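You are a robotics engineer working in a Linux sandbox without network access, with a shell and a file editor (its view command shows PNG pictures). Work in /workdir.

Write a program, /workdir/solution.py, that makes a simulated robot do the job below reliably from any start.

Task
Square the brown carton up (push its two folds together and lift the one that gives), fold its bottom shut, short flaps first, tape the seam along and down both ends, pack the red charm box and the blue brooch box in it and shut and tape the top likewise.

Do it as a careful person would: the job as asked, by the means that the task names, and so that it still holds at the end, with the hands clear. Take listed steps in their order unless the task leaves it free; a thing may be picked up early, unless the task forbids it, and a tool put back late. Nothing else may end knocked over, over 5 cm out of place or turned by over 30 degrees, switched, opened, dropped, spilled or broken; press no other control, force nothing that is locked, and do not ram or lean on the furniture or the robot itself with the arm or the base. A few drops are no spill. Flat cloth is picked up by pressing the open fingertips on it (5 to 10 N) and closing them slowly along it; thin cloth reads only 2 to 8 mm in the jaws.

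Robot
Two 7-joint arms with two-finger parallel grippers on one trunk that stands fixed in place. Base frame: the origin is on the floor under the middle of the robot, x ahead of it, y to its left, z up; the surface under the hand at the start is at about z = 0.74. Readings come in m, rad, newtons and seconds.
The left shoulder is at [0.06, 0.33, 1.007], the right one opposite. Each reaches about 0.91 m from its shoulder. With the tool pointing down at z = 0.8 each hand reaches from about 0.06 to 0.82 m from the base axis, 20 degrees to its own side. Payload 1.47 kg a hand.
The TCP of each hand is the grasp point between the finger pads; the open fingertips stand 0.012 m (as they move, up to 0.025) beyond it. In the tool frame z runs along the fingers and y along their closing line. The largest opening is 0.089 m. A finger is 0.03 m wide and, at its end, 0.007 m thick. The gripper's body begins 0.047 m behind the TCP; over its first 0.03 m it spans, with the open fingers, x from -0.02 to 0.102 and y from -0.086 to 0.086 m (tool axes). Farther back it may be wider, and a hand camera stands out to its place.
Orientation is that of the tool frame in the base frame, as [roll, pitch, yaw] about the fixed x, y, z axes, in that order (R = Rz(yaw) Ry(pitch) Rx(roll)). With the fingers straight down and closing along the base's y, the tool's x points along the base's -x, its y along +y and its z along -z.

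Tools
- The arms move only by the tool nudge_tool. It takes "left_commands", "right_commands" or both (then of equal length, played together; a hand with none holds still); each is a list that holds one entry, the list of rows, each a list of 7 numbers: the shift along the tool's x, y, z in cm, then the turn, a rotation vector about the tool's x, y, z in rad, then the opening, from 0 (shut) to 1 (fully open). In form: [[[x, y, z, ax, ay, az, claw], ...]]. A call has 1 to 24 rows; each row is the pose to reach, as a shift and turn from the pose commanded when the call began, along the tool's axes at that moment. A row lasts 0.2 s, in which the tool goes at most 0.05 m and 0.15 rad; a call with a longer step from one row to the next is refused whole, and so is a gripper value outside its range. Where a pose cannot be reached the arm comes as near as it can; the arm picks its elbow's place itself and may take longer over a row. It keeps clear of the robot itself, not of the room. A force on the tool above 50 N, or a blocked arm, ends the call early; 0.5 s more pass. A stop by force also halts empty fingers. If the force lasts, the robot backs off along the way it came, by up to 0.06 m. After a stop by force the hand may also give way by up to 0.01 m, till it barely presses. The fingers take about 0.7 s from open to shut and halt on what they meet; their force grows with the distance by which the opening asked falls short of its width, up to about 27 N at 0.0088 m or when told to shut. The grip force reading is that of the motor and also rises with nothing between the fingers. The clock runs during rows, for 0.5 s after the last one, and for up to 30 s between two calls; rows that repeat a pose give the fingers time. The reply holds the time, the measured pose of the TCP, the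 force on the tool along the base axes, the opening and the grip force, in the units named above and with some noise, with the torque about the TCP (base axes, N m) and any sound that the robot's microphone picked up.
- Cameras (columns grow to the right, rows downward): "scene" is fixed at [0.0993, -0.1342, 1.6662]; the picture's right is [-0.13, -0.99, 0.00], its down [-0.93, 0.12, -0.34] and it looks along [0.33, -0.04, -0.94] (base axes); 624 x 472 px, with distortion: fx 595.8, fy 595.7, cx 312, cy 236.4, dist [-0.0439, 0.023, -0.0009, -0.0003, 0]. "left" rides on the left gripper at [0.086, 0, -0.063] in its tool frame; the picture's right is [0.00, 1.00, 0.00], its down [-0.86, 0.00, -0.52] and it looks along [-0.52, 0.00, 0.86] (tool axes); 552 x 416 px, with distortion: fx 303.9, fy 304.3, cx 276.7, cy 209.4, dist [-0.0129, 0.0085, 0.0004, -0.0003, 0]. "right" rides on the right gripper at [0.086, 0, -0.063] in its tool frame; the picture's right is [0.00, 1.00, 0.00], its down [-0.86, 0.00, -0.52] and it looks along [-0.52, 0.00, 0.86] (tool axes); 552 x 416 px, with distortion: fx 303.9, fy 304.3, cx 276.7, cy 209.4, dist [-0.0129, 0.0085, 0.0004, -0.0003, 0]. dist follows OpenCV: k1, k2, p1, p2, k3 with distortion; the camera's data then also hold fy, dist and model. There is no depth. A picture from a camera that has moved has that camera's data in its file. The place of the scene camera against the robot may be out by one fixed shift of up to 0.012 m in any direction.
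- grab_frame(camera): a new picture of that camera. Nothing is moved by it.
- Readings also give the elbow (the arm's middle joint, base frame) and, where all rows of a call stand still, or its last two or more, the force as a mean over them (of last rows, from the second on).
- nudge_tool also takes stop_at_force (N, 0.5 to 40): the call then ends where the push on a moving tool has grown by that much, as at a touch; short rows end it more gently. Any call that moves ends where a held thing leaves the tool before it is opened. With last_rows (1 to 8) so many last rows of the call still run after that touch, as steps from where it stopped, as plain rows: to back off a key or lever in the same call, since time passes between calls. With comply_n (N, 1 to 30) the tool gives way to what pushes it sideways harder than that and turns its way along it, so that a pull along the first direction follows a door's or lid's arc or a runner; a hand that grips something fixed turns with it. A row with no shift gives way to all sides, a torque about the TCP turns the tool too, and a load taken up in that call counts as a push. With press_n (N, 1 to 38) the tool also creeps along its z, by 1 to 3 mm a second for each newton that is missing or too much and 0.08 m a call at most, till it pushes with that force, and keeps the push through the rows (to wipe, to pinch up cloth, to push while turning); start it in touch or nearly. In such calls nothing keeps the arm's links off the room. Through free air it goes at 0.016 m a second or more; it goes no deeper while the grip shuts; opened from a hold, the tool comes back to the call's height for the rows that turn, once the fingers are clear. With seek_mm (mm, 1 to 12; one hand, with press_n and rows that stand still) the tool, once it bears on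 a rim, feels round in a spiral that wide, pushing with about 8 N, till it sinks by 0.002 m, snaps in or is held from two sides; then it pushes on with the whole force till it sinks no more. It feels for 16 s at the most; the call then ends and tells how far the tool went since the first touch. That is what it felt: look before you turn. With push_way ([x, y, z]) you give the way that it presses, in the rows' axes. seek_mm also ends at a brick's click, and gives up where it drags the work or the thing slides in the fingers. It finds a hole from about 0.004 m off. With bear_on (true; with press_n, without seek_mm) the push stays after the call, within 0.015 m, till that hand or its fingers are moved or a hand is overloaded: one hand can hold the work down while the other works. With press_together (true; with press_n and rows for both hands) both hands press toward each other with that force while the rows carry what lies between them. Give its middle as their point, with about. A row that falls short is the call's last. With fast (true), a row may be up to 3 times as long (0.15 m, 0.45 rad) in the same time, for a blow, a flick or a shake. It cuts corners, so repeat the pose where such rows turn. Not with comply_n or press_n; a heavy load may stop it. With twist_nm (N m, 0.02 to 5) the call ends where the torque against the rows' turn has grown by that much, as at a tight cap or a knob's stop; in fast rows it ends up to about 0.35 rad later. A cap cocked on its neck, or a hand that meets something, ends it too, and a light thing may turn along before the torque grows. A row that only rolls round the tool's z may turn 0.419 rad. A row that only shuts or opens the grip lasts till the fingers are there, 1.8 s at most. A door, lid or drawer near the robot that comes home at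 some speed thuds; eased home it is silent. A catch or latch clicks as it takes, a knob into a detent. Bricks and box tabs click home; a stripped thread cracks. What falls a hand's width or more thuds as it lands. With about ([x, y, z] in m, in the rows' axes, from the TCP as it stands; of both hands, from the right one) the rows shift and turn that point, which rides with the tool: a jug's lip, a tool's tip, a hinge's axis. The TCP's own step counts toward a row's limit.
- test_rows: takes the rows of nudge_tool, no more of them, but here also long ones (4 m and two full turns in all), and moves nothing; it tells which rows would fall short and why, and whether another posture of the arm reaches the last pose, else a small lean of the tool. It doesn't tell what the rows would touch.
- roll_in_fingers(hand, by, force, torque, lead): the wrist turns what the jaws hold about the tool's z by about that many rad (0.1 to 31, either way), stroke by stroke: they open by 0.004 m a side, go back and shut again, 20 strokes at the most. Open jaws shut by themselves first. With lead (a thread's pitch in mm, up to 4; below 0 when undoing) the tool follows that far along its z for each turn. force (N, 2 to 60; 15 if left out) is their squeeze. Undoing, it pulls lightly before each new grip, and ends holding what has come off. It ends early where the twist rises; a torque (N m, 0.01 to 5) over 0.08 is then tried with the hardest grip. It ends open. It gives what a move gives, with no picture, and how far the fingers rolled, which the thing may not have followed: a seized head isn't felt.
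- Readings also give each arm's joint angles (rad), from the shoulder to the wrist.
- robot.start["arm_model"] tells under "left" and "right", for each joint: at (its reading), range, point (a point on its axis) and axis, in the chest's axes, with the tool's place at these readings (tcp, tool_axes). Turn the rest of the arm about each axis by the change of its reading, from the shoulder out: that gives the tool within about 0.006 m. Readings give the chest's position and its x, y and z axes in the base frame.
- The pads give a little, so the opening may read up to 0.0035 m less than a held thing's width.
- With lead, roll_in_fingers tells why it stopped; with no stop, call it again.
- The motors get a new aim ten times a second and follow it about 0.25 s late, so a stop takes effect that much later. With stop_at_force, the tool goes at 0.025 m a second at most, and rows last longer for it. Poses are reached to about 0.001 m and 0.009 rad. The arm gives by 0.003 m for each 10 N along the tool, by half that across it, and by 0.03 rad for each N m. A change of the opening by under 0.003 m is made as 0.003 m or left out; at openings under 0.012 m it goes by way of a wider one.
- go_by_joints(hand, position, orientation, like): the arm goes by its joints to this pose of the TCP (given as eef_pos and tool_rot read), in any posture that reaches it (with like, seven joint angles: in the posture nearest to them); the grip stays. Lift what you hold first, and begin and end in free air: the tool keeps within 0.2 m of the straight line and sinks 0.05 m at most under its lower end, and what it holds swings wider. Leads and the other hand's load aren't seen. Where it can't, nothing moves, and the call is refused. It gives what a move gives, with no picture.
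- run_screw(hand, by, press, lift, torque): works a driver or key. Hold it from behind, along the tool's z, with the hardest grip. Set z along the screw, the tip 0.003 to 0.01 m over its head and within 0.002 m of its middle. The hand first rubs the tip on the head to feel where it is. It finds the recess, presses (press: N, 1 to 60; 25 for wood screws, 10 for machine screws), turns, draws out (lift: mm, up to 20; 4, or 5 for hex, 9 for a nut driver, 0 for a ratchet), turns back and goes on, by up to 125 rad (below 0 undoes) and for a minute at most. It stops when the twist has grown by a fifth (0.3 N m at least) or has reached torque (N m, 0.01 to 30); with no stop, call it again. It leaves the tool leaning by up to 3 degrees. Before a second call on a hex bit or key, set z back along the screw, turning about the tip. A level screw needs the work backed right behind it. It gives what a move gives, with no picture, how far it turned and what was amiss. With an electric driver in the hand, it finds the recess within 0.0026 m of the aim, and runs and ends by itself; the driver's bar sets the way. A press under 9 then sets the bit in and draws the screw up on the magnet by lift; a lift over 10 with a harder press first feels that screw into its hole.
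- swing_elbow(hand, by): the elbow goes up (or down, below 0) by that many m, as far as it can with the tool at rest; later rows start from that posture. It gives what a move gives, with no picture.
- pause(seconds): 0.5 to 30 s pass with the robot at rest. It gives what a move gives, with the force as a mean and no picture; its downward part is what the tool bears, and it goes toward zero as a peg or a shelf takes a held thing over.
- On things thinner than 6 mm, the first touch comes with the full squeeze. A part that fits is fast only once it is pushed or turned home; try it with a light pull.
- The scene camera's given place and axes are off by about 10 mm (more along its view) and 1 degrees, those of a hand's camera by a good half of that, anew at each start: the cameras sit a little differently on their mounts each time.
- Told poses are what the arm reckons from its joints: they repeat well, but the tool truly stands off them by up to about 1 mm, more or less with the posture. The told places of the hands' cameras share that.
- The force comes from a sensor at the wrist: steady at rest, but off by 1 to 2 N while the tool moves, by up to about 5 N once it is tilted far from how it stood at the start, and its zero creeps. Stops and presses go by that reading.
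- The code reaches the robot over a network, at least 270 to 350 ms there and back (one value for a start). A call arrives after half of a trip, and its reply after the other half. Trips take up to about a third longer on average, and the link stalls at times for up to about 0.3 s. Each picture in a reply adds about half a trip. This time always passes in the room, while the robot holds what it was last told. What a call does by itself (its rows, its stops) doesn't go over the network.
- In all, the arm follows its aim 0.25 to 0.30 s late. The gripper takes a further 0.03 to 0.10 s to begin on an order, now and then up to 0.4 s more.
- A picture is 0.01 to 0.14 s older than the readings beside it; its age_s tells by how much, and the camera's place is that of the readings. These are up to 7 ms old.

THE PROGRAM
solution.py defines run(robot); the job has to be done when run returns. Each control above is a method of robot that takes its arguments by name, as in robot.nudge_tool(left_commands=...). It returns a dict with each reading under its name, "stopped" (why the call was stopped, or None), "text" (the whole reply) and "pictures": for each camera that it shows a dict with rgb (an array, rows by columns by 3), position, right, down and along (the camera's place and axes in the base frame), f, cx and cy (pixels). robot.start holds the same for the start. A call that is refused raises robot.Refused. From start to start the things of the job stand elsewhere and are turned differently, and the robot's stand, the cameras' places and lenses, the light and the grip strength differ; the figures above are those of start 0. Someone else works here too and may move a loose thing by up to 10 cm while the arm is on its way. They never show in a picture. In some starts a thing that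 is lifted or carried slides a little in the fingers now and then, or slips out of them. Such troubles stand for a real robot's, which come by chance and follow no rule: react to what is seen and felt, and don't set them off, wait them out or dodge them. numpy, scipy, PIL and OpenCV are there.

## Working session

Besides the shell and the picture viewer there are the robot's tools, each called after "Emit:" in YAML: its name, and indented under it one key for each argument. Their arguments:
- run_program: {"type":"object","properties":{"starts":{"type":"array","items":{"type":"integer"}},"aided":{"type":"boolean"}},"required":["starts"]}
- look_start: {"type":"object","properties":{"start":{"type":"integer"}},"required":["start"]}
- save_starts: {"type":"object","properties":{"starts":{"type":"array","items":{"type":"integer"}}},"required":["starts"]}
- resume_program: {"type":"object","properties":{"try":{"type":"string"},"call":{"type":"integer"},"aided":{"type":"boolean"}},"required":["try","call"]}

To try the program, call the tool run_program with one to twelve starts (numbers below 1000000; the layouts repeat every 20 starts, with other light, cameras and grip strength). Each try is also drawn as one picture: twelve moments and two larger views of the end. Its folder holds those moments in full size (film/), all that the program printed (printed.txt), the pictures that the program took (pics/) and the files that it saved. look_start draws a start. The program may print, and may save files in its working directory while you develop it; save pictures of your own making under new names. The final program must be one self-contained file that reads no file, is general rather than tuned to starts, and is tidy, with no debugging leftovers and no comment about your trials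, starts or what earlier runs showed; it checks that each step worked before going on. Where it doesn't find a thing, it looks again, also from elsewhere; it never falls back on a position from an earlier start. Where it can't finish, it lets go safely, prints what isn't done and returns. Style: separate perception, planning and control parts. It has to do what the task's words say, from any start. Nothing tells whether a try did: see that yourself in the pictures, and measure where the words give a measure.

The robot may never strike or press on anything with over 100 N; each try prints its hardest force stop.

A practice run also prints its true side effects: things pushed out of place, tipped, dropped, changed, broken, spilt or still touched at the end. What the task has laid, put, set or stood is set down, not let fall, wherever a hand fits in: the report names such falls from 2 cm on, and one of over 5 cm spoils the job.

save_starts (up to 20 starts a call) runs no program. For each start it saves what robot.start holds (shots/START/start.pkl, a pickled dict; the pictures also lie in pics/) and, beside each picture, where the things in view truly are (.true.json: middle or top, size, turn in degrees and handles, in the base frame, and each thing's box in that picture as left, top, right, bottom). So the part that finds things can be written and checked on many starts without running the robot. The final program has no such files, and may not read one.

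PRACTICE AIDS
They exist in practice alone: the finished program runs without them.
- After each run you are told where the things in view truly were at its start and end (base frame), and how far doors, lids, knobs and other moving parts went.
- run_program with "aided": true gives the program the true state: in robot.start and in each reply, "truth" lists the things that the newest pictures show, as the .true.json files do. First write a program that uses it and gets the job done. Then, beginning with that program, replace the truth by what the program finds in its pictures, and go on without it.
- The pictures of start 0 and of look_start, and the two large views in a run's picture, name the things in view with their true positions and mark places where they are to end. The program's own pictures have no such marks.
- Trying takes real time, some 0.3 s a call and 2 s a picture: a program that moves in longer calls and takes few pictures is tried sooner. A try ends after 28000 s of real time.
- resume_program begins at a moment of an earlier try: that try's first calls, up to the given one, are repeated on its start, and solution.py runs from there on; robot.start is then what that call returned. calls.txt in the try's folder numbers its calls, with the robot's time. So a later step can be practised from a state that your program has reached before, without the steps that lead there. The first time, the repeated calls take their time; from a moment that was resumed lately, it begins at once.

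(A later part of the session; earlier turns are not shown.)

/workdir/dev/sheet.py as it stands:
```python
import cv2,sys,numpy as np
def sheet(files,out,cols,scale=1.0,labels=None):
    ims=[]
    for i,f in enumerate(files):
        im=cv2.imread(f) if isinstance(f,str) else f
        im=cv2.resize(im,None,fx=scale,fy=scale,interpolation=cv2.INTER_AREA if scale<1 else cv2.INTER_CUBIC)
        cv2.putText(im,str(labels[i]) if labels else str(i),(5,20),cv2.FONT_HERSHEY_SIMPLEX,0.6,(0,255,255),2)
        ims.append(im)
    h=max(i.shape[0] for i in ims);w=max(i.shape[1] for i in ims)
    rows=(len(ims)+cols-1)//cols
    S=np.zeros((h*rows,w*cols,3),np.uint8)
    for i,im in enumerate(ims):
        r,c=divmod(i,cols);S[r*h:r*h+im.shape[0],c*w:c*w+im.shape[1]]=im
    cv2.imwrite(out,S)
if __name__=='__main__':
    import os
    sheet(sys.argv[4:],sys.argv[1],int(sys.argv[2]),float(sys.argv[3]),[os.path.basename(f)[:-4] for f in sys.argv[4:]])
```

```bash
cd /workdir; python3 dev/sheet.py view/a.png 3 0.85 runs/030_start4/pics/*.png; ls runs/030_start4/pics/*.png | wc -l
```

```text
12
```

View /workdir/view/a.png

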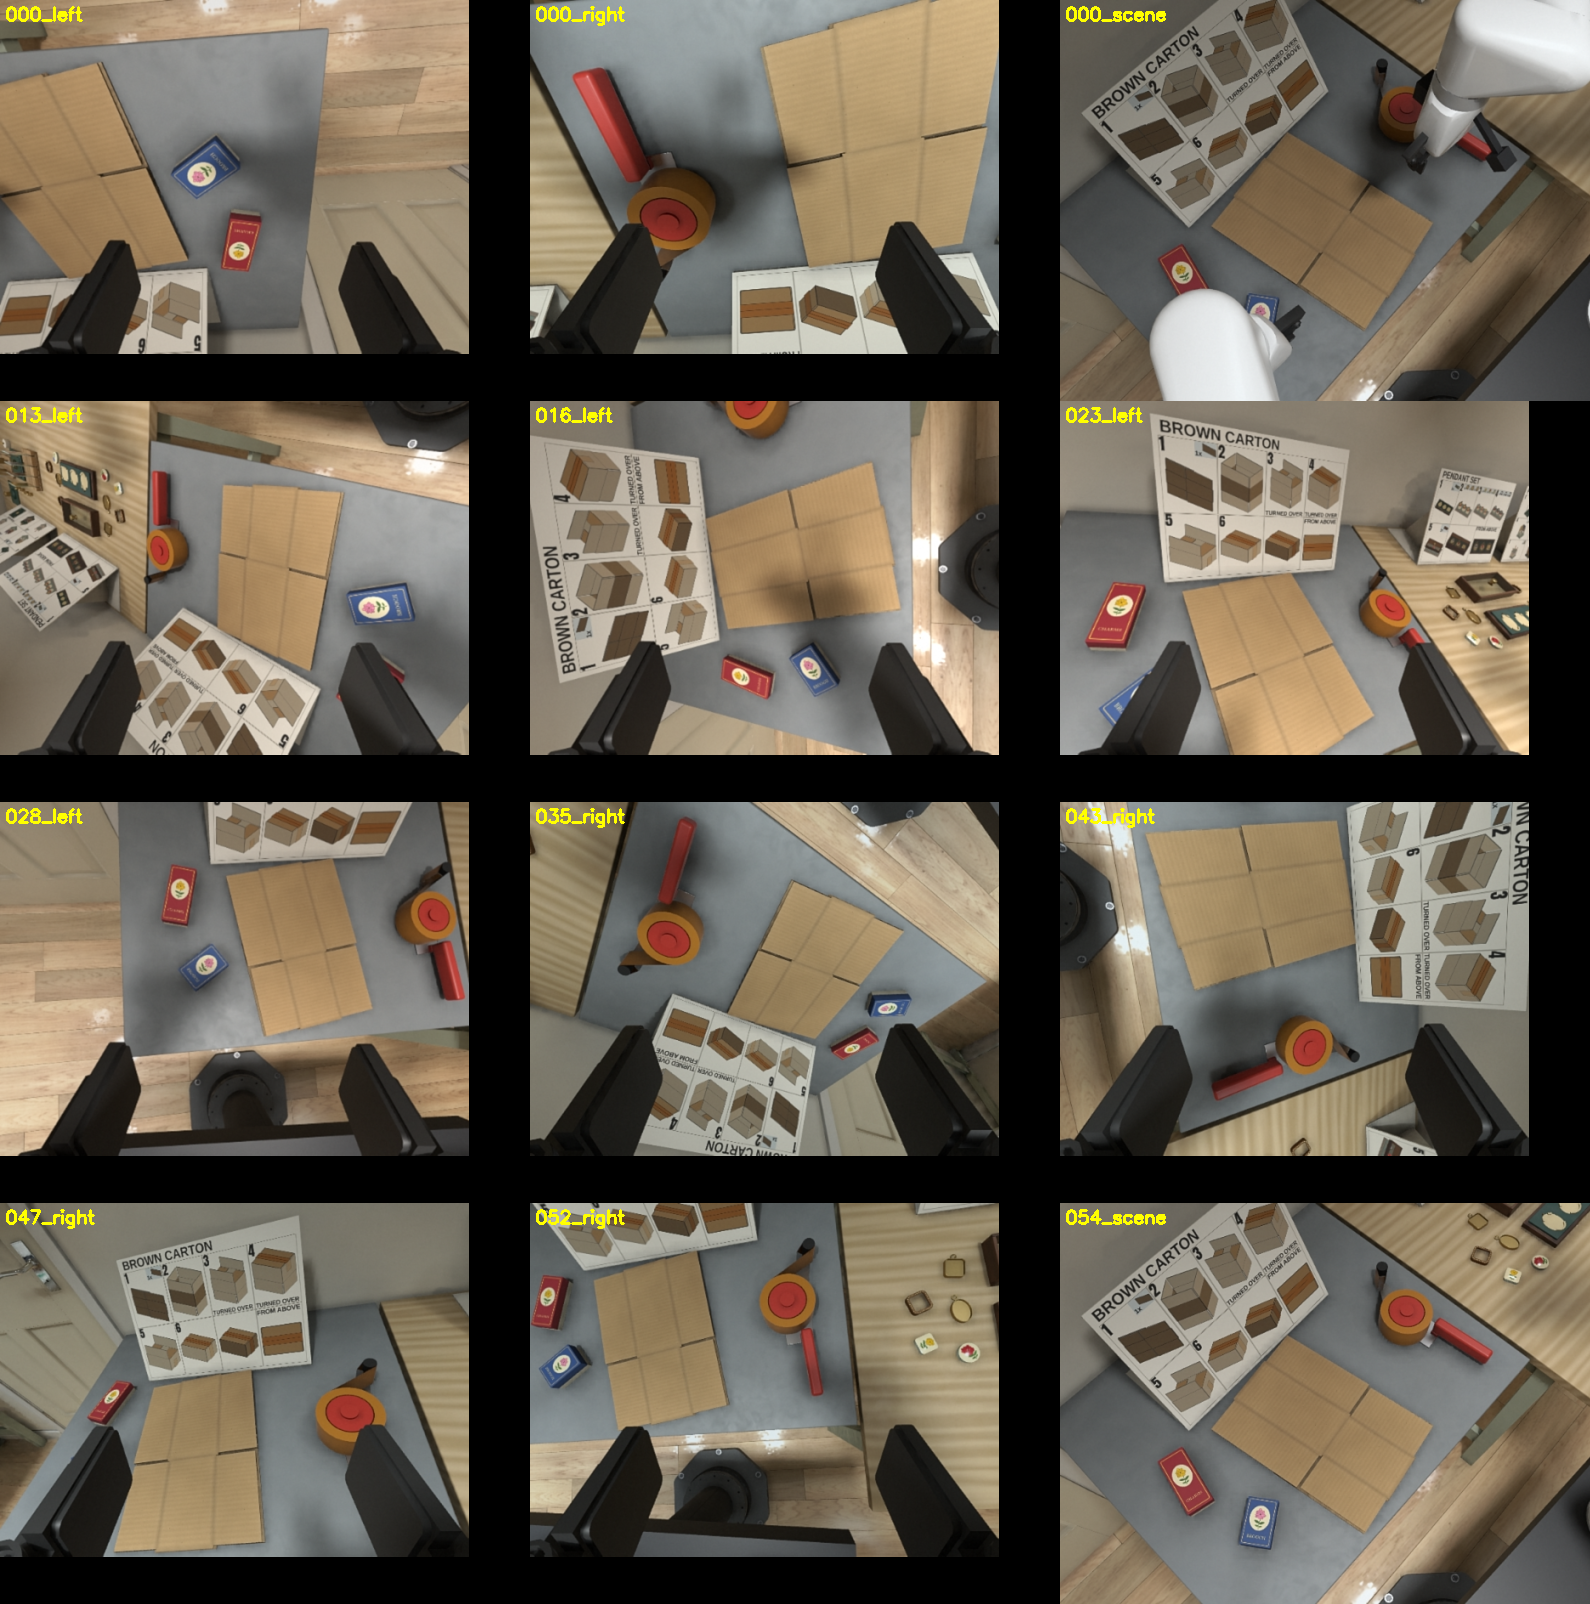

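Emit:
run_program:
  starts: [0,1,2,3,5,7,10,16,18,19]
  aided: true

```text
start 0: the program ran to its end; ended at 67 s after 42 calls; force stops 0; side effects: none; picture: runs/031_start0/film.png
truly, at the start (base frame, m): brown carton middle [0.413, -0.212, 0.742], turned -109.0 degrees; red charm box middle [0.511, 0.015, 0.755], turned 173.0 degrees; brown carton inside top [0.371, -0.198, 0.818], turned -109.0 degrees; blue brooch box middle [0.338, -0.003, 0.757], turned 3.0 degrees; red tape gun middle [0.385, -0.55, 0.769], turned 1.0 degrees; brown carton right top flap middle [0.435, -0.41, 0.744], turned to -0.0 degrees (shut 90.0, open 0.0); brown carton back top flap middle [0.449, -0.383, 0.751], turned to 0.0 degrees (shut 90.0, open 0.0); brown carton back wall middle [0.365, -0.354, 0.751], turned to 178.0 degrees (shut 90.0, open 0.0); brown carton back bottom flap middle [0.281, -0.326, 0.751], turned to 0.0 degrees (shut 90.0, open 0.0); brown carton front top flap middle [0.497, -0.241, 0.742], turned to 0.0 degrees (shut 90.0, open 0.0); brown carton left bottom flap middle [0.342, -0.156, 0.748], turned to 0.0 degrees (shut 90.0, open 0.0); brown carton left top flap middle [0.503, -0.211, 0.748], turned to 0.0 degrees (shut 90.0, open 0.0); carton leaflet middle [0.668, -0.22, 0.873], turned -88.0 degrees; brown carton left wall middle [0.423, -0.184, 0.748], turned to 2.0 degrees (shut 90.0, open 0.0); brown carton front bottom flap middle [0.329, -0.184, 0.742], turned to 0.0 degrees (shut 90.0, open 0.0)
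truly, at the end (base frame, m): brown carton middle [0.413, -0.212, 0.742], turned -109.0 degrees; red charm box middle [0.511, 0.015, 0.755], turned 173.0 degrees; brown carton inside top [0.371, -0.198, 0.818], turned -109.0 degrees; blue brooch box middle [0.338, -0.003, 0.757], turned 3.0 degrees; red tape gun middle [0.385, -0.55, 0.769], turned 1.0 degrees; brown carton back wall middle [0.365, -0.354, 0.751], turned to 178.0 degrees (shut 90.0, open 0.0); brown carton back bottom flap middle [0.281, -0.326, 0.751], turned to 0.0 degrees (shut 90.0, open 0.0); brown carton back top flap middle [0.449, -0.383, 0.751], turned to 0.0 degrees (shut 90.0, open 0.0)
truly, parts that move: brown carton right top flap turns from 90 (shut) to 0 (open) degrees: -0 at the start, -0 to -0 on the way, -0 at the end; brown carton back top flap turns from 90 (shut) to 0 (open) degrees: 0 at the start, 0 to 0 on the way, 0 at the end; brown carton back wall turns from 90 (shut) to 0 (open) degrees: 178 at the start, 178 to 178 on the way, 178 at the end; brown carton back bottom flap turns from 90 (shut) to 0 (open) degrees: 0 at the start, 0 to 0 on the way, 0 at the end; brown carton front top flap turns from 90 (shut) to 0 (open) degrees: 0 at the start, 0 to 0 on the way, 0 at the end; brown carton left bottom flap turns from 90 (shut) to 0 (open) degrees: 0 at the start, 0 to 0 on the way, 0 at the end; brown carton left top flap turns from 90 (shut) to 0 (open) degrees: 0 at the start, 0 to 0 on the way, 0 at the end; brown carton left wall turns from 90 (shut) to 0 (open) degrees: 2 at the start, 2 to 2 on the way, 2 at the end

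start 1: the program ran to its end; ended at 72 s after 44 calls; force stops 0; side effects: none; picture: runs/031_start1/film.png
truly, at the start (base frame, m): brown carton middle [0.572, -0.11, 0.742], turned -91.0 degrees; red charm box middle [0.637, 0.117, 0.755], turned 106.0 degrees; brown carton inside top [0.528, -0.11, 0.818], turned -91.0 degrees; blue brooch box middle [0.495, 0.1, 0.757], turned -98.0 degrees; brown carton back bottom flap middle [0.48, -0.258, 0.751], turned to 0.0 degrees (shut 90.0, open 0.0); brown carton back wall middle [0.569, -0.26, 0.751], turned to 178.0 degrees (shut 90.0, open 0.0); brown carton right bottom flap middle [0.483, -0.289, 0.744], turned to -0.0 degrees (shut 90.0, open 0.0); brown carton right wall middle [0.568, -0.291, 0.744], turned to 2.0 degrees (shut 90.0, open 0.0); brown carton front bottom flap middle [0.483, -0.109, 0.742], turned to 0.0 degrees (shut 90.0, open 0.0); brown carton left bottom flap middle [0.488, -0.079, 0.748], turned to 0.0 degrees (shut 90.0, open 0.0); brown carton left wall middle [0.573, -0.08, 0.748], turned to 2.0 degrees (shut 90.0, open 0.0); brown carton back top flap middle [0.658, -0.262, 0.751], turned to 0.0 degrees (shut 90.0, open 0.0); brown carton right top flap middle [0.653, -0.292, 0.744], turned to -0.0 degrees (shut 90.0, open 0.0); brown carton front top flap middle [0.661, -0.112, 0.742], turned to 0.0 degrees (shut 90.0, open 0.0); brown carton left top flap middle [0.658, -0.082, 0.748], turned to 0.0 degrees (shut 90.0, open 0.0); red tape gun middle [0.656, -0.5, 0.769], turned 12.0 degrees
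truly, at the end (base frame, m): brown carton middle [0.572, -0.11, 0.742], turned -91.0 degrees; red charm box middle [0.637, 0.117, 0.755], turned 106.0 degrees; brown carton inside top [0.528, -0.11, 0.818], turned -91.0 degrees; blue brooch box middle [0.495, 0.1, 0.757], turned -98.0 degrees
truly, parts that move: brown carton back bottom flap turns from 90 (shut) to 0 (open) degrees: 0 at the start, 0 to 0 on the way, 0 at the end; brown carton back wall turns from 90 (shut) to 0 (open) degrees: 178 at the start, 178 to 178 on the way, 178 at the end; brown carton right bottom flap turns from 90 (shut) to 0 (open) degrees: -0 at the start, -0 to -0 on the way, -0 at the end; brown carton right wall turns from 90 (shut) to 0 (open) degrees: 2 at the start, 2 to 2 on the way, 2 at the end; brown carton front bottom flap turns from 90 (shut) to 0 (open) degrees: 0 at the start, 0 to 0 on the way, 0 at the end; brown carton left bottom flap turns from 90 (shut) to 0 (open) degrees: 0 at the start, 0 to 0 on the way, 0 at the end; brown carton left wall turns from 90 (shut) to 0 (open) degrees: 2 at the start, 2 to 2 on the way, 2 at the end; brown carton back top flap turns from 90 (shut) to 0 (open) degrees: 0 at the start, 0 to 0 on the way, 0 at the end

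start 2: the program ran to its end; ended at 72 s after 43 calls; force stops 0; side effects: none; picture: runs/031_start2/film.png
truly, at the start (base frame, m): brown carton middle [0.363, -0.117, 0.742], turned -71.0 degrees; red charm box middle [0.615, 0.036, 0.755], turned 85.0 degrees; brown carton inside top [0.321, -0.131, 0.818], turned -71.0 degrees; blue brooch box middle [0.484, 0.072, 0.757], turned -131.0 degrees; brown carton back wall middle [0.412, -0.259, 0.751], turned to 178.0 degrees (shut 90.0, open 0.0); brown carton back top flap middle [0.496, -0.23, 0.751], turned to 0.0 degrees (shut 90.0, open 0.0); brown carton back bottom flap middle [0.327, -0.287, 0.751], turned to 0.0 degrees (shut 90.0, open 0.0); brown carton left top flap middle [0.434, -0.061, 0.748], turned to 0.0 degrees (shut 90.0, open 0.0); brown carton front top flap middle [0.447, -0.088, 0.742], turned to 0.0 degrees (shut 90.0, open 0.0); red tape gun middle [0.389, -0.503, 0.769], turned -1.0 degrees; carton leaflet middle [0.713, -0.245, 0.873], turned -94.0 degrees; brown carton left wall middle [0.354, -0.088, 0.748], turned to 2.0 degrees (shut 90.0, open 0.0); brown carton front bottom flap middle [0.279, -0.145, 0.742], turned to 0.0 degrees (shut 90.0, open 0.0); brown carton left bottom flap middle [0.273, -0.116, 0.748], turned to 0.0 degrees (shut 90.0, open 0.0)
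truly, at the end (base frame, m): brown carton middle [0.363, -0.117, 0.742], turned -71.0 degrees; red charm box middle [0.615, 0.036, 0.755], turned 85.0 degrees; brown carton inside top [0.321, -0.131, 0.818], turned -71.0 degrees; blue brooch box middle [0.484, 0.072, 0.757], turned -131.0 degrees; red tape gun middle [0.389, -0.503, 0.769], turned -1.0 degrees; brown carton right bottom flap middle [0.341, -0.315, 0.744], turned to -0.0 degrees (shut 90.0, open 0.0); brown carton back bottom flap middle [0.327, -0.287, 0.751], turned to 0.0 degrees (shut 90.0, open 0.0)
truly, parts that move: brown carton back wall turns from 90 (shut) to 0 (open) degrees: 178 at the start, 178 to 178 on the way, 178 at the end; brown carton back top flap turns from 90 (shut) to 0 (open) degrees: 0 at the start, 0 to 0 on the way, 0 at the end; brown carton back bottom flap turns from 90 (shut) to 0 (open) degrees: 0 at the start, 0 to 0 on the way, 0 at the end; brown carton left top flap turns from 90 (shut) to 0 (open) degrees: 0 at the start, 0 to 0 on the way, 0 at the end; brown carton front top flap turns from 90 (shut) to 0 (open) degrees: 0 at the start, 0 to 0 on the way, 0 at the end; brown carton left wall turns from 90 (shut) to 0 (open) degrees: 2 at the start, 2 to 2 on the way, 2 at the end; brown carton front bottom flap turns from 90 (shut) to 0 (open) degrees: 0 at the start, 0 to 0 on the way, 0 at the end; brown carton left bottom flap turns from 90 (shut) to 0 (open) degrees: 0 at the start, 0 to 0 on the way, 0 at the end

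start 3: the program ran to its end; ended at 72 s after 44 calls; force stops 0; side effects: none; picture: runs/031_start3/film.png
truly, at the start (base frame, m): brown carton middle [0.545, -0.128, 0.742], turned -96.0 degrees; red charm box middle [0.623, 0.004, 0.755], turned -94.0 degrees; brown carton inside top [0.501, -0.124, 0.818], turned -96.0 degrees; blue brooch box middle [0.608, 0.129, 0.757], turned 67.0 degrees; brown carton back bottom flap middle [0.442, -0.269, 0.751], turned to 0.0 degrees (shut 90.0, open 0.0); brown carton back wall middle [0.53, -0.277, 0.751], turned to 178.0 degrees (shut 90.0, open 0.0); brown carton back top flap middle [0.619, -0.286, 0.751], turned to 0.0 degrees (shut 90.0, open 0.0); brown carton front bottom flap middle [0.457, -0.119, 0.742], turned to 0.0 degrees (shut 90.0, open 0.0); brown carton left bottom flap middle [0.463, -0.09, 0.748], turned to 0.0 degrees (shut 90.0, open 0.0); red tape gun middle [0.543, -0.492, 0.769], turned -1.0 degrees; brown carton left wall middle [0.548, -0.098, 0.748], turned to 2.0 degrees (shut 90.0, open 0.0); brown carton front top flap middle [0.633, -0.137, 0.742], turned to 0.0 degrees (shut 90.0, open 0.0); brown carton left top flap middle [0.632, -0.106, 0.748], turned to 0.0 degrees (shut 90.0, open 0.0)
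truly, at the end (base frame, m): brown carton middle [0.545, -0.128, 0.742], turned -96.0 degrees; red charm box middle [0.623, 0.004, 0.755], turned -94.0 degrees; brown carton inside top [0.501, -0.124, 0.818], turned -96.0 degrees; blue brooch box middle [0.608, 0.129, 0.757], turned 67.0 degrees
truly, parts that move: brown carton back bottom flap turns from 90 (shut) to 0 (open) degrees: 0 at the start, 0 to 0 on the way, 0 at the end; brown carton back wall turns from 90 (shut) to 0 (open) degrees: 178 at the start, 178 to 178 on the way, 178 at the end; brown carton back top flap turns from 90 (shut) to 0 (open) degrees: 0 at the start, 0 to 0 on the way, 0 at the end; brown carton front bottom flap turns from 90 (shut) to 0 (open) degrees: 0 at the start, 0 to 0 on the way, 0 at the end; brown carton left bottom flap turns from 90 (shut) to 0 (open) degrees: 0 at the start, 0 to 0 on the way, 0 at the end; brown carton left wall turns from 90 (shut) to 0 (open) degrees: 2 at the start, 2 to 2 on the way, 2 at the end; brown carton front top flap turns from 90 (shut) to 0 (open) degrees: 0 at the start, 0 to 0 on the way, 0 at the end; brown carton left top flap turns from 90 (shut) to 0 (open) degrees: 0 at the start, 0 to 0 on the way, 0 at the end

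start 5: the program ran to its end; ended at 71 s after 43 calls; force stops 0; side effects: none; picture: runs/031_start5/film.png
truly, at the start (base frame, m): brown carton middle [0.524, 0.029, 0.742], turned -59.0 degrees; red charm box middle [0.627, 0.24, 0.755], turned 77.0 degrees; brown carton inside top [0.486, 0.006, 0.818], turned -59.0 degrees; blue brooch box middle [0.431, 0.202, 0.757], turned -111.0 degrees; brown carton back bottom flap middle [0.524, -0.145, 0.751], turned to 0.0 degrees (shut 90.0, open 0.0); brown carton front bottom flap middle [0.448, -0.016, 0.742], turned to 0.0 degrees (shut 90.0, open 0.0); brown carton left bottom flap middle [0.436, 0.012, 0.748], turned to 0.0 degrees (shut 90.0, open 0.0); brown carton back wall middle [0.601, -0.1, 0.751], turned to 178.0 degrees (shut 90.0, open 0.0); brown carton left top flap middle [0.582, 0.098, 0.748], turned to 0.0 degrees (shut 90.0, open 0.0); brown carton left wall middle [0.509, 0.055, 0.748], turned to 2.0 degrees (shut 90.0, open 0.0); brown carton front top flap middle [0.601, 0.074, 0.742], turned to 0.0 degrees (shut 90.0, open 0.0); brown carton back top flap middle [0.677, -0.055, 0.751], turned to 0.0 degrees (shut 90.0, open 0.0); red tape gun middle [0.563, -0.372, 0.769], turned 6.0 degrees
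truly, at the end (base frame, m): brown carton middle [0.524, 0.029, 0.742], turned -59.0 degrees; red charm box middle [0.627, 0.24, 0.755], turned 77.0 degrees; brown carton inside top [0.486, 0.006, 0.818], turned -59.0 degrees; blue brooch box middle [0.431, 0.202, 0.757], turned -111.0 degrees
truly, parts that move: brown carton back bottom flap turns from 90 (shut) to 0 (open) degrees: 0 at the start, 0 to 0 on the way, 0 at the end; brown carton front bottom flap turns from 90 (shut) to 0 (open) degrees: 0 at the start, 0 to 0 on the way, 0 at the end; brown carton left bottom flap turns from 90 (shut) to 0 (open) degrees: 0 at the start, 0 to 0 on the way, 0 at the end; brown carton back wall turns from 90 (shut) to 0 (open) degrees: 178 at the start, 178 to 178 on the way, 178 at the end; brown carton left top flap turns from 90 (shut) to 0 (open) degrees: 0 at the start, 0 to 0 on the way, 0 at the end; brown carton left wall turns from 90 (shut) to 0 (open) degrees: 2 at the start, 2 to 2 on the way, 2 at the end; brown carton front top flap turns from 90 (shut) to 0 (open) degrees: 0 at the start, 0 to 0 on the way, 0 at the end; brown carton back top flap turns from 90 (shut) to 0 (open) degrees: 0 at the start, 0 to 0 on the way, 0 at the end

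start 7: the program ran to its end; ended at 72 s after 43 calls; force stops 0; side effects: none; picture: runs/031_start7/film.png
truly, at the start (base frame, m): brown carton middle [0.53, -0.108, 0.742], turned -94.0 degrees; red charm box middle [0.533, 0.141, 0.755], turned 62.0 degrees; brown carton inside top [0.486, -0.104, 0.818], turned -94.0 degrees; blue brooch box middle [0.403, 0.087, 0.757], turned 12.0 degrees; brown carton left bottom flap middle [0.447, -0.071, 0.748], turned to 0.0 degrees (shut 90.0, open 0.0); brown carton front bottom flap middle [0.441, -0.101, 0.742], turned to 0.0 degrees (shut 90.0, open 0.0); brown carton back bottom flap middle [0.431, -0.251, 0.751], turned to 0.0 degrees (shut 90.0, open 0.0); brown carton left wall middle [0.532, -0.077, 0.748], turned to 2.0 degrees (shut 90.0, open 0.0); brown carton back wall middle [0.519, -0.257, 0.751], turned to 178.0 degrees (shut 90.0, open 0.0); brown carton left top flap middle [0.617, -0.084, 0.748], turned to 0.0 degrees (shut 90.0, open 0.0); brown carton front top flap middle [0.619, -0.114, 0.742], turned to 0.0 degrees (shut 90.0, open 0.0); brown carton back top flap middle [0.608, -0.263, 0.751], turned to 0.0 degrees (shut 90.0, open 0.0)
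truly, at the end (base frame, m): brown carton middle [0.53, -0.108, 0.742], turned -94.0 degrees; red charm box middle [0.533, 0.141, 0.755], turned 62.0 degrees; brown carton inside top [0.486, -0.104, 0.818], turned -94.0 degrees; blue brooch box middle [0.403, 0.087, 0.757], turned 12.0 degrees
truly, parts that move: brown carton left bottom flap turns from 90 (shut) to 0 (open) degrees: 0 at the start, 0 to 0 on the way, 0 at the end; brown carton front bottom flap turns from 90 (shut) to 0 (open) degrees: 0 at the start, 0 to 0 on the way, 0 at the end; brown carton back bottom flap turns from 90 (shut) to 0 (open) degrees: 0 at the start, 0 to 0 on the way, 0 at the end; brown carton left wall turns from 90 (shut) to 0 (open) degrees: 2 at the start, 2 to 2 on the way, 2 at the end; brown carton back wall turns from 90 (shut) to 0 (open) degrees: 178 at the start, 178 to 178 on the way, 178 at the end; brown carton left top flap turns from 90 (shut) to 0 (open) degrees: 0 at the start, 0 to 0 on the way, 0 at the end; brown carton front top flap turns from 90 (shut) to 0 (open) degrees: 0 at the start, 0 to 0 on the way, 0 at the end; brown carton back top flap turns from 90 (shut) to 0 (open) degrees: 0 at the start, 0 to 0 on the way, 0 at the end

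start 10: the program ran to its end; ended at 70 s after 44 calls; force stops 0; side effects: none; picture: runs/031_start10/film.png
truly, at the start (base frame, m): brown carton middle [0.574, -0.146, 0.742], turned -86.0 degrees; red charm box middle [0.607, 0.099, 0.755], turned -118.0 degrees; brown carton inside top [0.53, -0.149, 0.818], turned -86.0 degrees; blue brooch box middle [0.48, 0.111, 0.757], turned -8.0 degrees; brown carton back bottom flap middle [0.498, -0.302, 0.751], turned to 0.0 degrees (shut 90.0, open 0.0); brown carton front bottom flap middle [0.486, -0.153, 0.742], turned to 0.0 degrees (shut 90.0, open 0.0); brown carton left bottom flap middle [0.487, -0.122, 0.748], turned to 0.0 degrees (shut 90.0, open 0.0); brown carton back wall middle [0.586, -0.295, 0.751], turned to 178.0 degrees (shut 90.0, open 0.0); brown carton left wall middle [0.572, -0.116, 0.748], turned to 2.0 degrees (shut 90.0, open 0.0); brown carton back top flap middle [0.675, -0.288, 0.751], turned to 0.0 degrees (shut 90.0, open 0.0); brown carton left top flap middle [0.657, -0.109, 0.748], turned to 0.0 degrees (shut 90.0, open 0.0); brown carton front top flap middle [0.663, -0.139, 0.742], turned to 0.0 degrees (shut 90.0, open 0.0); red tape gun middle [0.559, -0.473, 0.769], turned 6.0 degrees; carton leaflet middle [0.821, -0.101, 0.873], turned -91.0 degrees
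truly, at the end (base frame, m): brown carton middle [0.574, -0.146, 0.742], turned -86.0 degrees; red charm box middle [0.607, 0.099, 0.755], turned -118.0 degrees; brown carton inside top [0.53, -0.149, 0.818], turned -86.0 degrees; blue brooch box middle [0.48, 0.111, 0.757], turned -8.0 degrees
truly, parts that move: brown carton back bottom flap turns from 90 (shut) to 0 (open) degrees: 0 at the start, 0 to 0 on the way, 0 at the end; brown carton front bottom flap turns from 90 (shut) to 0 (open) degrees: 0 at the start, 0 to 0 on the way, 0 at the end; brown carton left bottom flap turns from 90 (shut) to 0 (open) degrees: 0 at the start, 0 to 0 on the way, 0 at the end; brown carton back wall turns from 90 (shut) to 0 (open) degrees: 178 at the start, 178 to 178 on the way, 178 at the end; brown carton left wall turns from 90 (shut) to 0 (open) degrees: 2 at the start, 2 to 2 on the way, 2 at the end; brown carton back top flap turns from 90 (shut) to 0 (open) degrees: 0 at the start, 0 to 0 on the way, 0 at the end; brown carton left top flap turns from 90 (shut) to 0 (open) degrees: 0 at the start, 0 to 0 on the way, 0 at the end; brown carton front top flap turns from 90 (shut) to 0 (open) degrees: 0 at the start, 0 to 0 on the way, 0 at the end

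start 16: the program ran to its end; ended at 74 s after 44 calls; force stops 0; side effects: none; picture: runs/031_start16/film.png
truly, at the start (base frame, m): brown carton middle [0.481, -0.127, 0.742], turned -79.0 degrees; red charm box middle [0.568, 0.12, 0.755], turned -103.0 degrees; brown carton inside top [0.438, -0.136, 0.818], turned -79.0 degrees; blue brooch box middle [0.411, 0.075, 0.757], turned -149.0 degrees; brown carton back bottom flap middle [0.424, -0.292, 0.751], turned to 0.0 degrees (shut 90.0, open 0.0); brown carton back wall middle [0.511, -0.274, 0.751], turned to 178.0 degrees (shut 90.0, open 0.0); brown carton front bottom flap middle [0.394, -0.145, 0.742], turned to 0.0 degrees (shut 90.0, open 0.0); brown carton left bottom flap middle [0.392, -0.115, 0.748], turned to 0.0 degrees (shut 90.0, open 0.0); brown carton left wall middle [0.475, -0.098, 0.748], turned to 2.0 degrees (shut 90.0, open 0.0); brown carton back top flap middle [0.598, -0.257, 0.751], turned to 0.0 degrees (shut 90.0, open 0.0); red tape gun middle [0.533, -0.453, 0.769], turned 5.0 degrees; brown carton front top flap middle [0.568, -0.11, 0.742], turned to 0.0 degrees (shut 90.0, open 0.0); brown carton left top flap middle [0.559, -0.081, 0.748], turned to 0.0 degrees (shut 90.0, open 0.0)
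truly, at the end (base frame, m): brown carton middle [0.481, -0.127, 0.742], turned -79.0 degrees; red charm box middle [0.568, 0.12, 0.755], turned -103.0 degrees; brown carton inside top [0.438, -0.136, 0.818], turned -79.0 degrees; blue brooch box middle [0.411, 0.075, 0.757], turned -149.0 degrees; brown carton right bottom flap middle [0.434, -0.321, 0.744], turned to -0.0 degrees (shut 90.0, open 0.0); brown carton back bottom flap middle [0.424, -0.292, 0.751], turned to 0.0 degrees (shut 90.0, open 0.0)
truly, parts that move: brown carton back bottom flap turns from 90 (shut) to 0 (open) degrees: 0 at the start, 0 to 0 on the way, 0 at the end; brown carton back wall turns from 90 (shut) to 0 (open) degrees: 178 at the start, 178 to 178 on the way, 178 at the end; brown carton front bottom flap turns from 90 (shut) to 0 (open) degrees: 0 at the start, 0 to 0 on the way, 0 at the end; brown carton left bottom flap turns from 90 (shut) to 0 (open) degrees: 0 at the start, 0 to 0 on the way, 0 at the end; brown carton left wall turns from 90 (shut) to 0 (open) degrees: 2 at the start, 2 to 2 on the way, 2 at the end; brown carton back top flap turns from 90 (shut) to 0 (open) degrees: 0 at the start, 0 to 0 on the way, 0 at the end; brown carton front top flap turns from 90 (shut) to 0 (open) degrees: 0 at the start, 0 to 0 on the way, 0 at the end; brown carton left top flap turns from 90 (shut) to 0 (open) degrees: 0 at the start, 0 to 0 on the way, 0 at the end

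start 18: the program ran to its end; ended at 73 s after 43 calls; force stops 0; side effects: none; picture: runs/031_start18/film.png
truly, at the start (base frame, m): brown carton middle [0.56, -0.093, 0.742], turned -97.0 degrees; red charm box middle [0.704, 0.07, 0.755], turned 66.0 degrees; brown carton inside top [0.516, -0.088, 0.818], turned -97.0 degrees; blue brooch box middle [0.557, 0.104, 0.757], turned -14.0 degrees; brown carton back bottom flap middle [0.454, -0.231, 0.751], turned to 0.0 degrees (shut 90.0, open 0.0); brown carton back wall middle [0.542, -0.242, 0.751], turned to 178.0 degrees (shut 90.0, open 0.0); brown carton front bottom flap middle [0.472, -0.082, 0.742], turned to 0.0 degrees (shut 90.0, open 0.0); brown carton left bottom flap middle [0.479, -0.053, 0.748], turned to 0.0 degrees (shut 90.0, open 0.0); brown carton left wall middle [0.564, -0.063, 0.748], turned to 2.0 degrees (shut 90.0, open 0.0); brown carton back top flap middle [0.63, -0.252, 0.751], turned to 0.0 degrees (shut 90.0, open 0.0); brown carton front top flap middle [0.648, -0.104, 0.742], turned to 0.0 degrees (shut 90.0, open 0.0); brown carton left top flap middle [0.648, -0.073, 0.748], turned to 0.0 degrees (shut 90.0, open 0.0); red tape gun middle [0.55, -0.457, 0.769], turned -2.0 degrees
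truly, at the end (base frame, m): brown carton middle [0.56, -0.093, 0.742], turned -97.0 degrees; red charm box middle [0.704, 0.07, 0.755], turned 66.0 degrees; brown carton inside top [0.516, -0.088, 0.818], turned -97.0 degrees; blue brooch box middle [0.557, 0.104, 0.757], turned -14.0 degrees
truly, parts that move: brown carton back bottom flap turns from 90 (shut) to 0 (open) degrees: 0 at the start, 0 to 0 on the way, 0 at the end; brown carton back wall turns from 90 (shut) to 0 (open) degrees: 178 at the start, 178 to 178 on the way, 178 at the end; brown carton front bottom flap turns from 90 (shut) to 0 (open) degrees: 0 at the start, 0 to 0 on the way, 0 at the end; brown carton left bottom flap turns from 90 (shut) to 0 (open) degrees: 0 at the start, 0 to 0 on the way, 0 at the end; brown carton left wall turns from 90 (shut) to 0 (open) degrees: 2 at the start, 2 to 2 on the way, 2 at the end; brown carton back top flap turns from 90 (shut) to 0 (open) degrees: 0 at the start, 0 to 0 on the way, 0 at the end; brown carton front top flap turns from 90 (shut) to 0 (open) degrees: 0 at the start, 0 to 0 on the way, 0 at the end; brown carton left top flap turns from 90 (shut) to 0 (open) degrees: 0 at the start, 0 to 0 on the way, 0 at the end

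start 19: the program ran to its end; ended at 74 s after 42 calls; force stops 0; side effects: none; picture: runs/031_start19/film.png
truly, at the start (base frame, m): brown carton middle [0.44, -0.206, 0.742], turned -83.0 degrees; red charm box middle [0.503, 0.003, 0.755], turned 86.0 degrees; brown carton inside top [0.395, -0.211, 0.818], turned -83.0 degrees; blue brooch box middle [0.375, 0.026, 0.757], turned 56.0 degrees; brown carton back wall middle [0.458, -0.354, 0.751], turned to 178.0 degrees (shut 90.0, open 0.0); brown carton back bottom flap middle [0.37, -0.365, 0.751], turned to 0.0 degrees (shut 90.0, open 0.0); brown carton back top flap middle [0.546, -0.343, 0.751], turned to 0.0 degrees (shut 90.0, open 0.0); brown carton front bottom flap middle [0.351, -0.216, 0.742], turned to 0.0 degrees (shut 90.0, open 0.0); brown carton left wall middle [0.436, -0.176, 0.748], turned to 2.0 degrees (shut 90.0, open 0.0); brown carton left bottom flap middle [0.352, -0.186, 0.748], turned to 0.0 degrees (shut 90.0, open 0.0); red tape gun middle [0.446, -0.53, 0.769], turned -1.0 degrees; brown carton front top flap middle [0.528, -0.195, 0.742], turned to 0.0 degrees (shut 90.0, open 0.0); brown carton left top flap middle [0.52, -0.165, 0.748], turned to 0.0 degrees (shut 90.0, open 0.0); carton leaflet middle [0.767, -0.267, 0.873], turned -98.0 degrees
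truly, at the end (base frame, m): brown carton middle [0.44, -0.206, 0.742], turned -83.0 degrees; red charm box middle [0.503, 0.003, 0.755], turned 86.0 degrees; brown carton inside top [0.395, -0.211, 0.818], turned -83.0 degrees; blue brooch box middle [0.375, 0.026, 0.757], turned 56.0 degrees; brown carton back bottom flap middle [0.37, -0.365, 0.751], turned to 0.0 degrees (shut 90.0, open 0.0); red tape gun middle [0.446, -0.53, 0.769], turned -1.0 degrees; brown carton back wall middle [0.458, -0.354, 0.751], turned to 178.0 degrees (shut 90.0, open 0.0)
truly, parts that move: brown carton back wall turns from 90 (shut) to 0 (open) degrees: 178 at the start, 178 to 178 on the way, 178 at the end; brown carton back bottom flap turns from 90 (shut) to 0 (open) degrees: 0 at the start, 0 to 0 on the way, 0 at the end; brown carton back top flap turns from 90 (shut) to 0 (open) degrees: 0 at the start, 0 to 0 on the way, 0 at the end; brown carton front bottom flap turns from 90 (shut) to 0 (open) degrees: 0 at the start, 0 to 0 on the way, 0 at the end; brown carton left wall turns from 90 (shut) to 0 (open) degrees: 2 at the start, 2 to 2 on the way, 2 at the end; brown carton left bottom flap turns from 90 (shut) to 0 (open) degrees: 0 at the start, 0 to 0 on the way, 0 at the end; brown carton front top flap turns from 90 (shut) to 0 (open) degrees: 0 at the start, 0 to 0 on the way, 0 at the end; brown carton left top flap turns from 90 (shut) to 0 (open) degrees: 0 at the start, 0 to 0 on the way, 0 at the end
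```

```bash
cd /workdir
cp /tmp/pk.py dev/pk.py; python3 dev/sheet.py view/a.png 4 0.62 $(for s in 0 1 2 3 5 7 10 16 18 19; do ls runs/031_start$s/pics/*scene.png | tail -1; done) $(ls runs/031_start{1,5}/pics/*left.png | sed -n '4p;9p')
```

```text
(no output)
```

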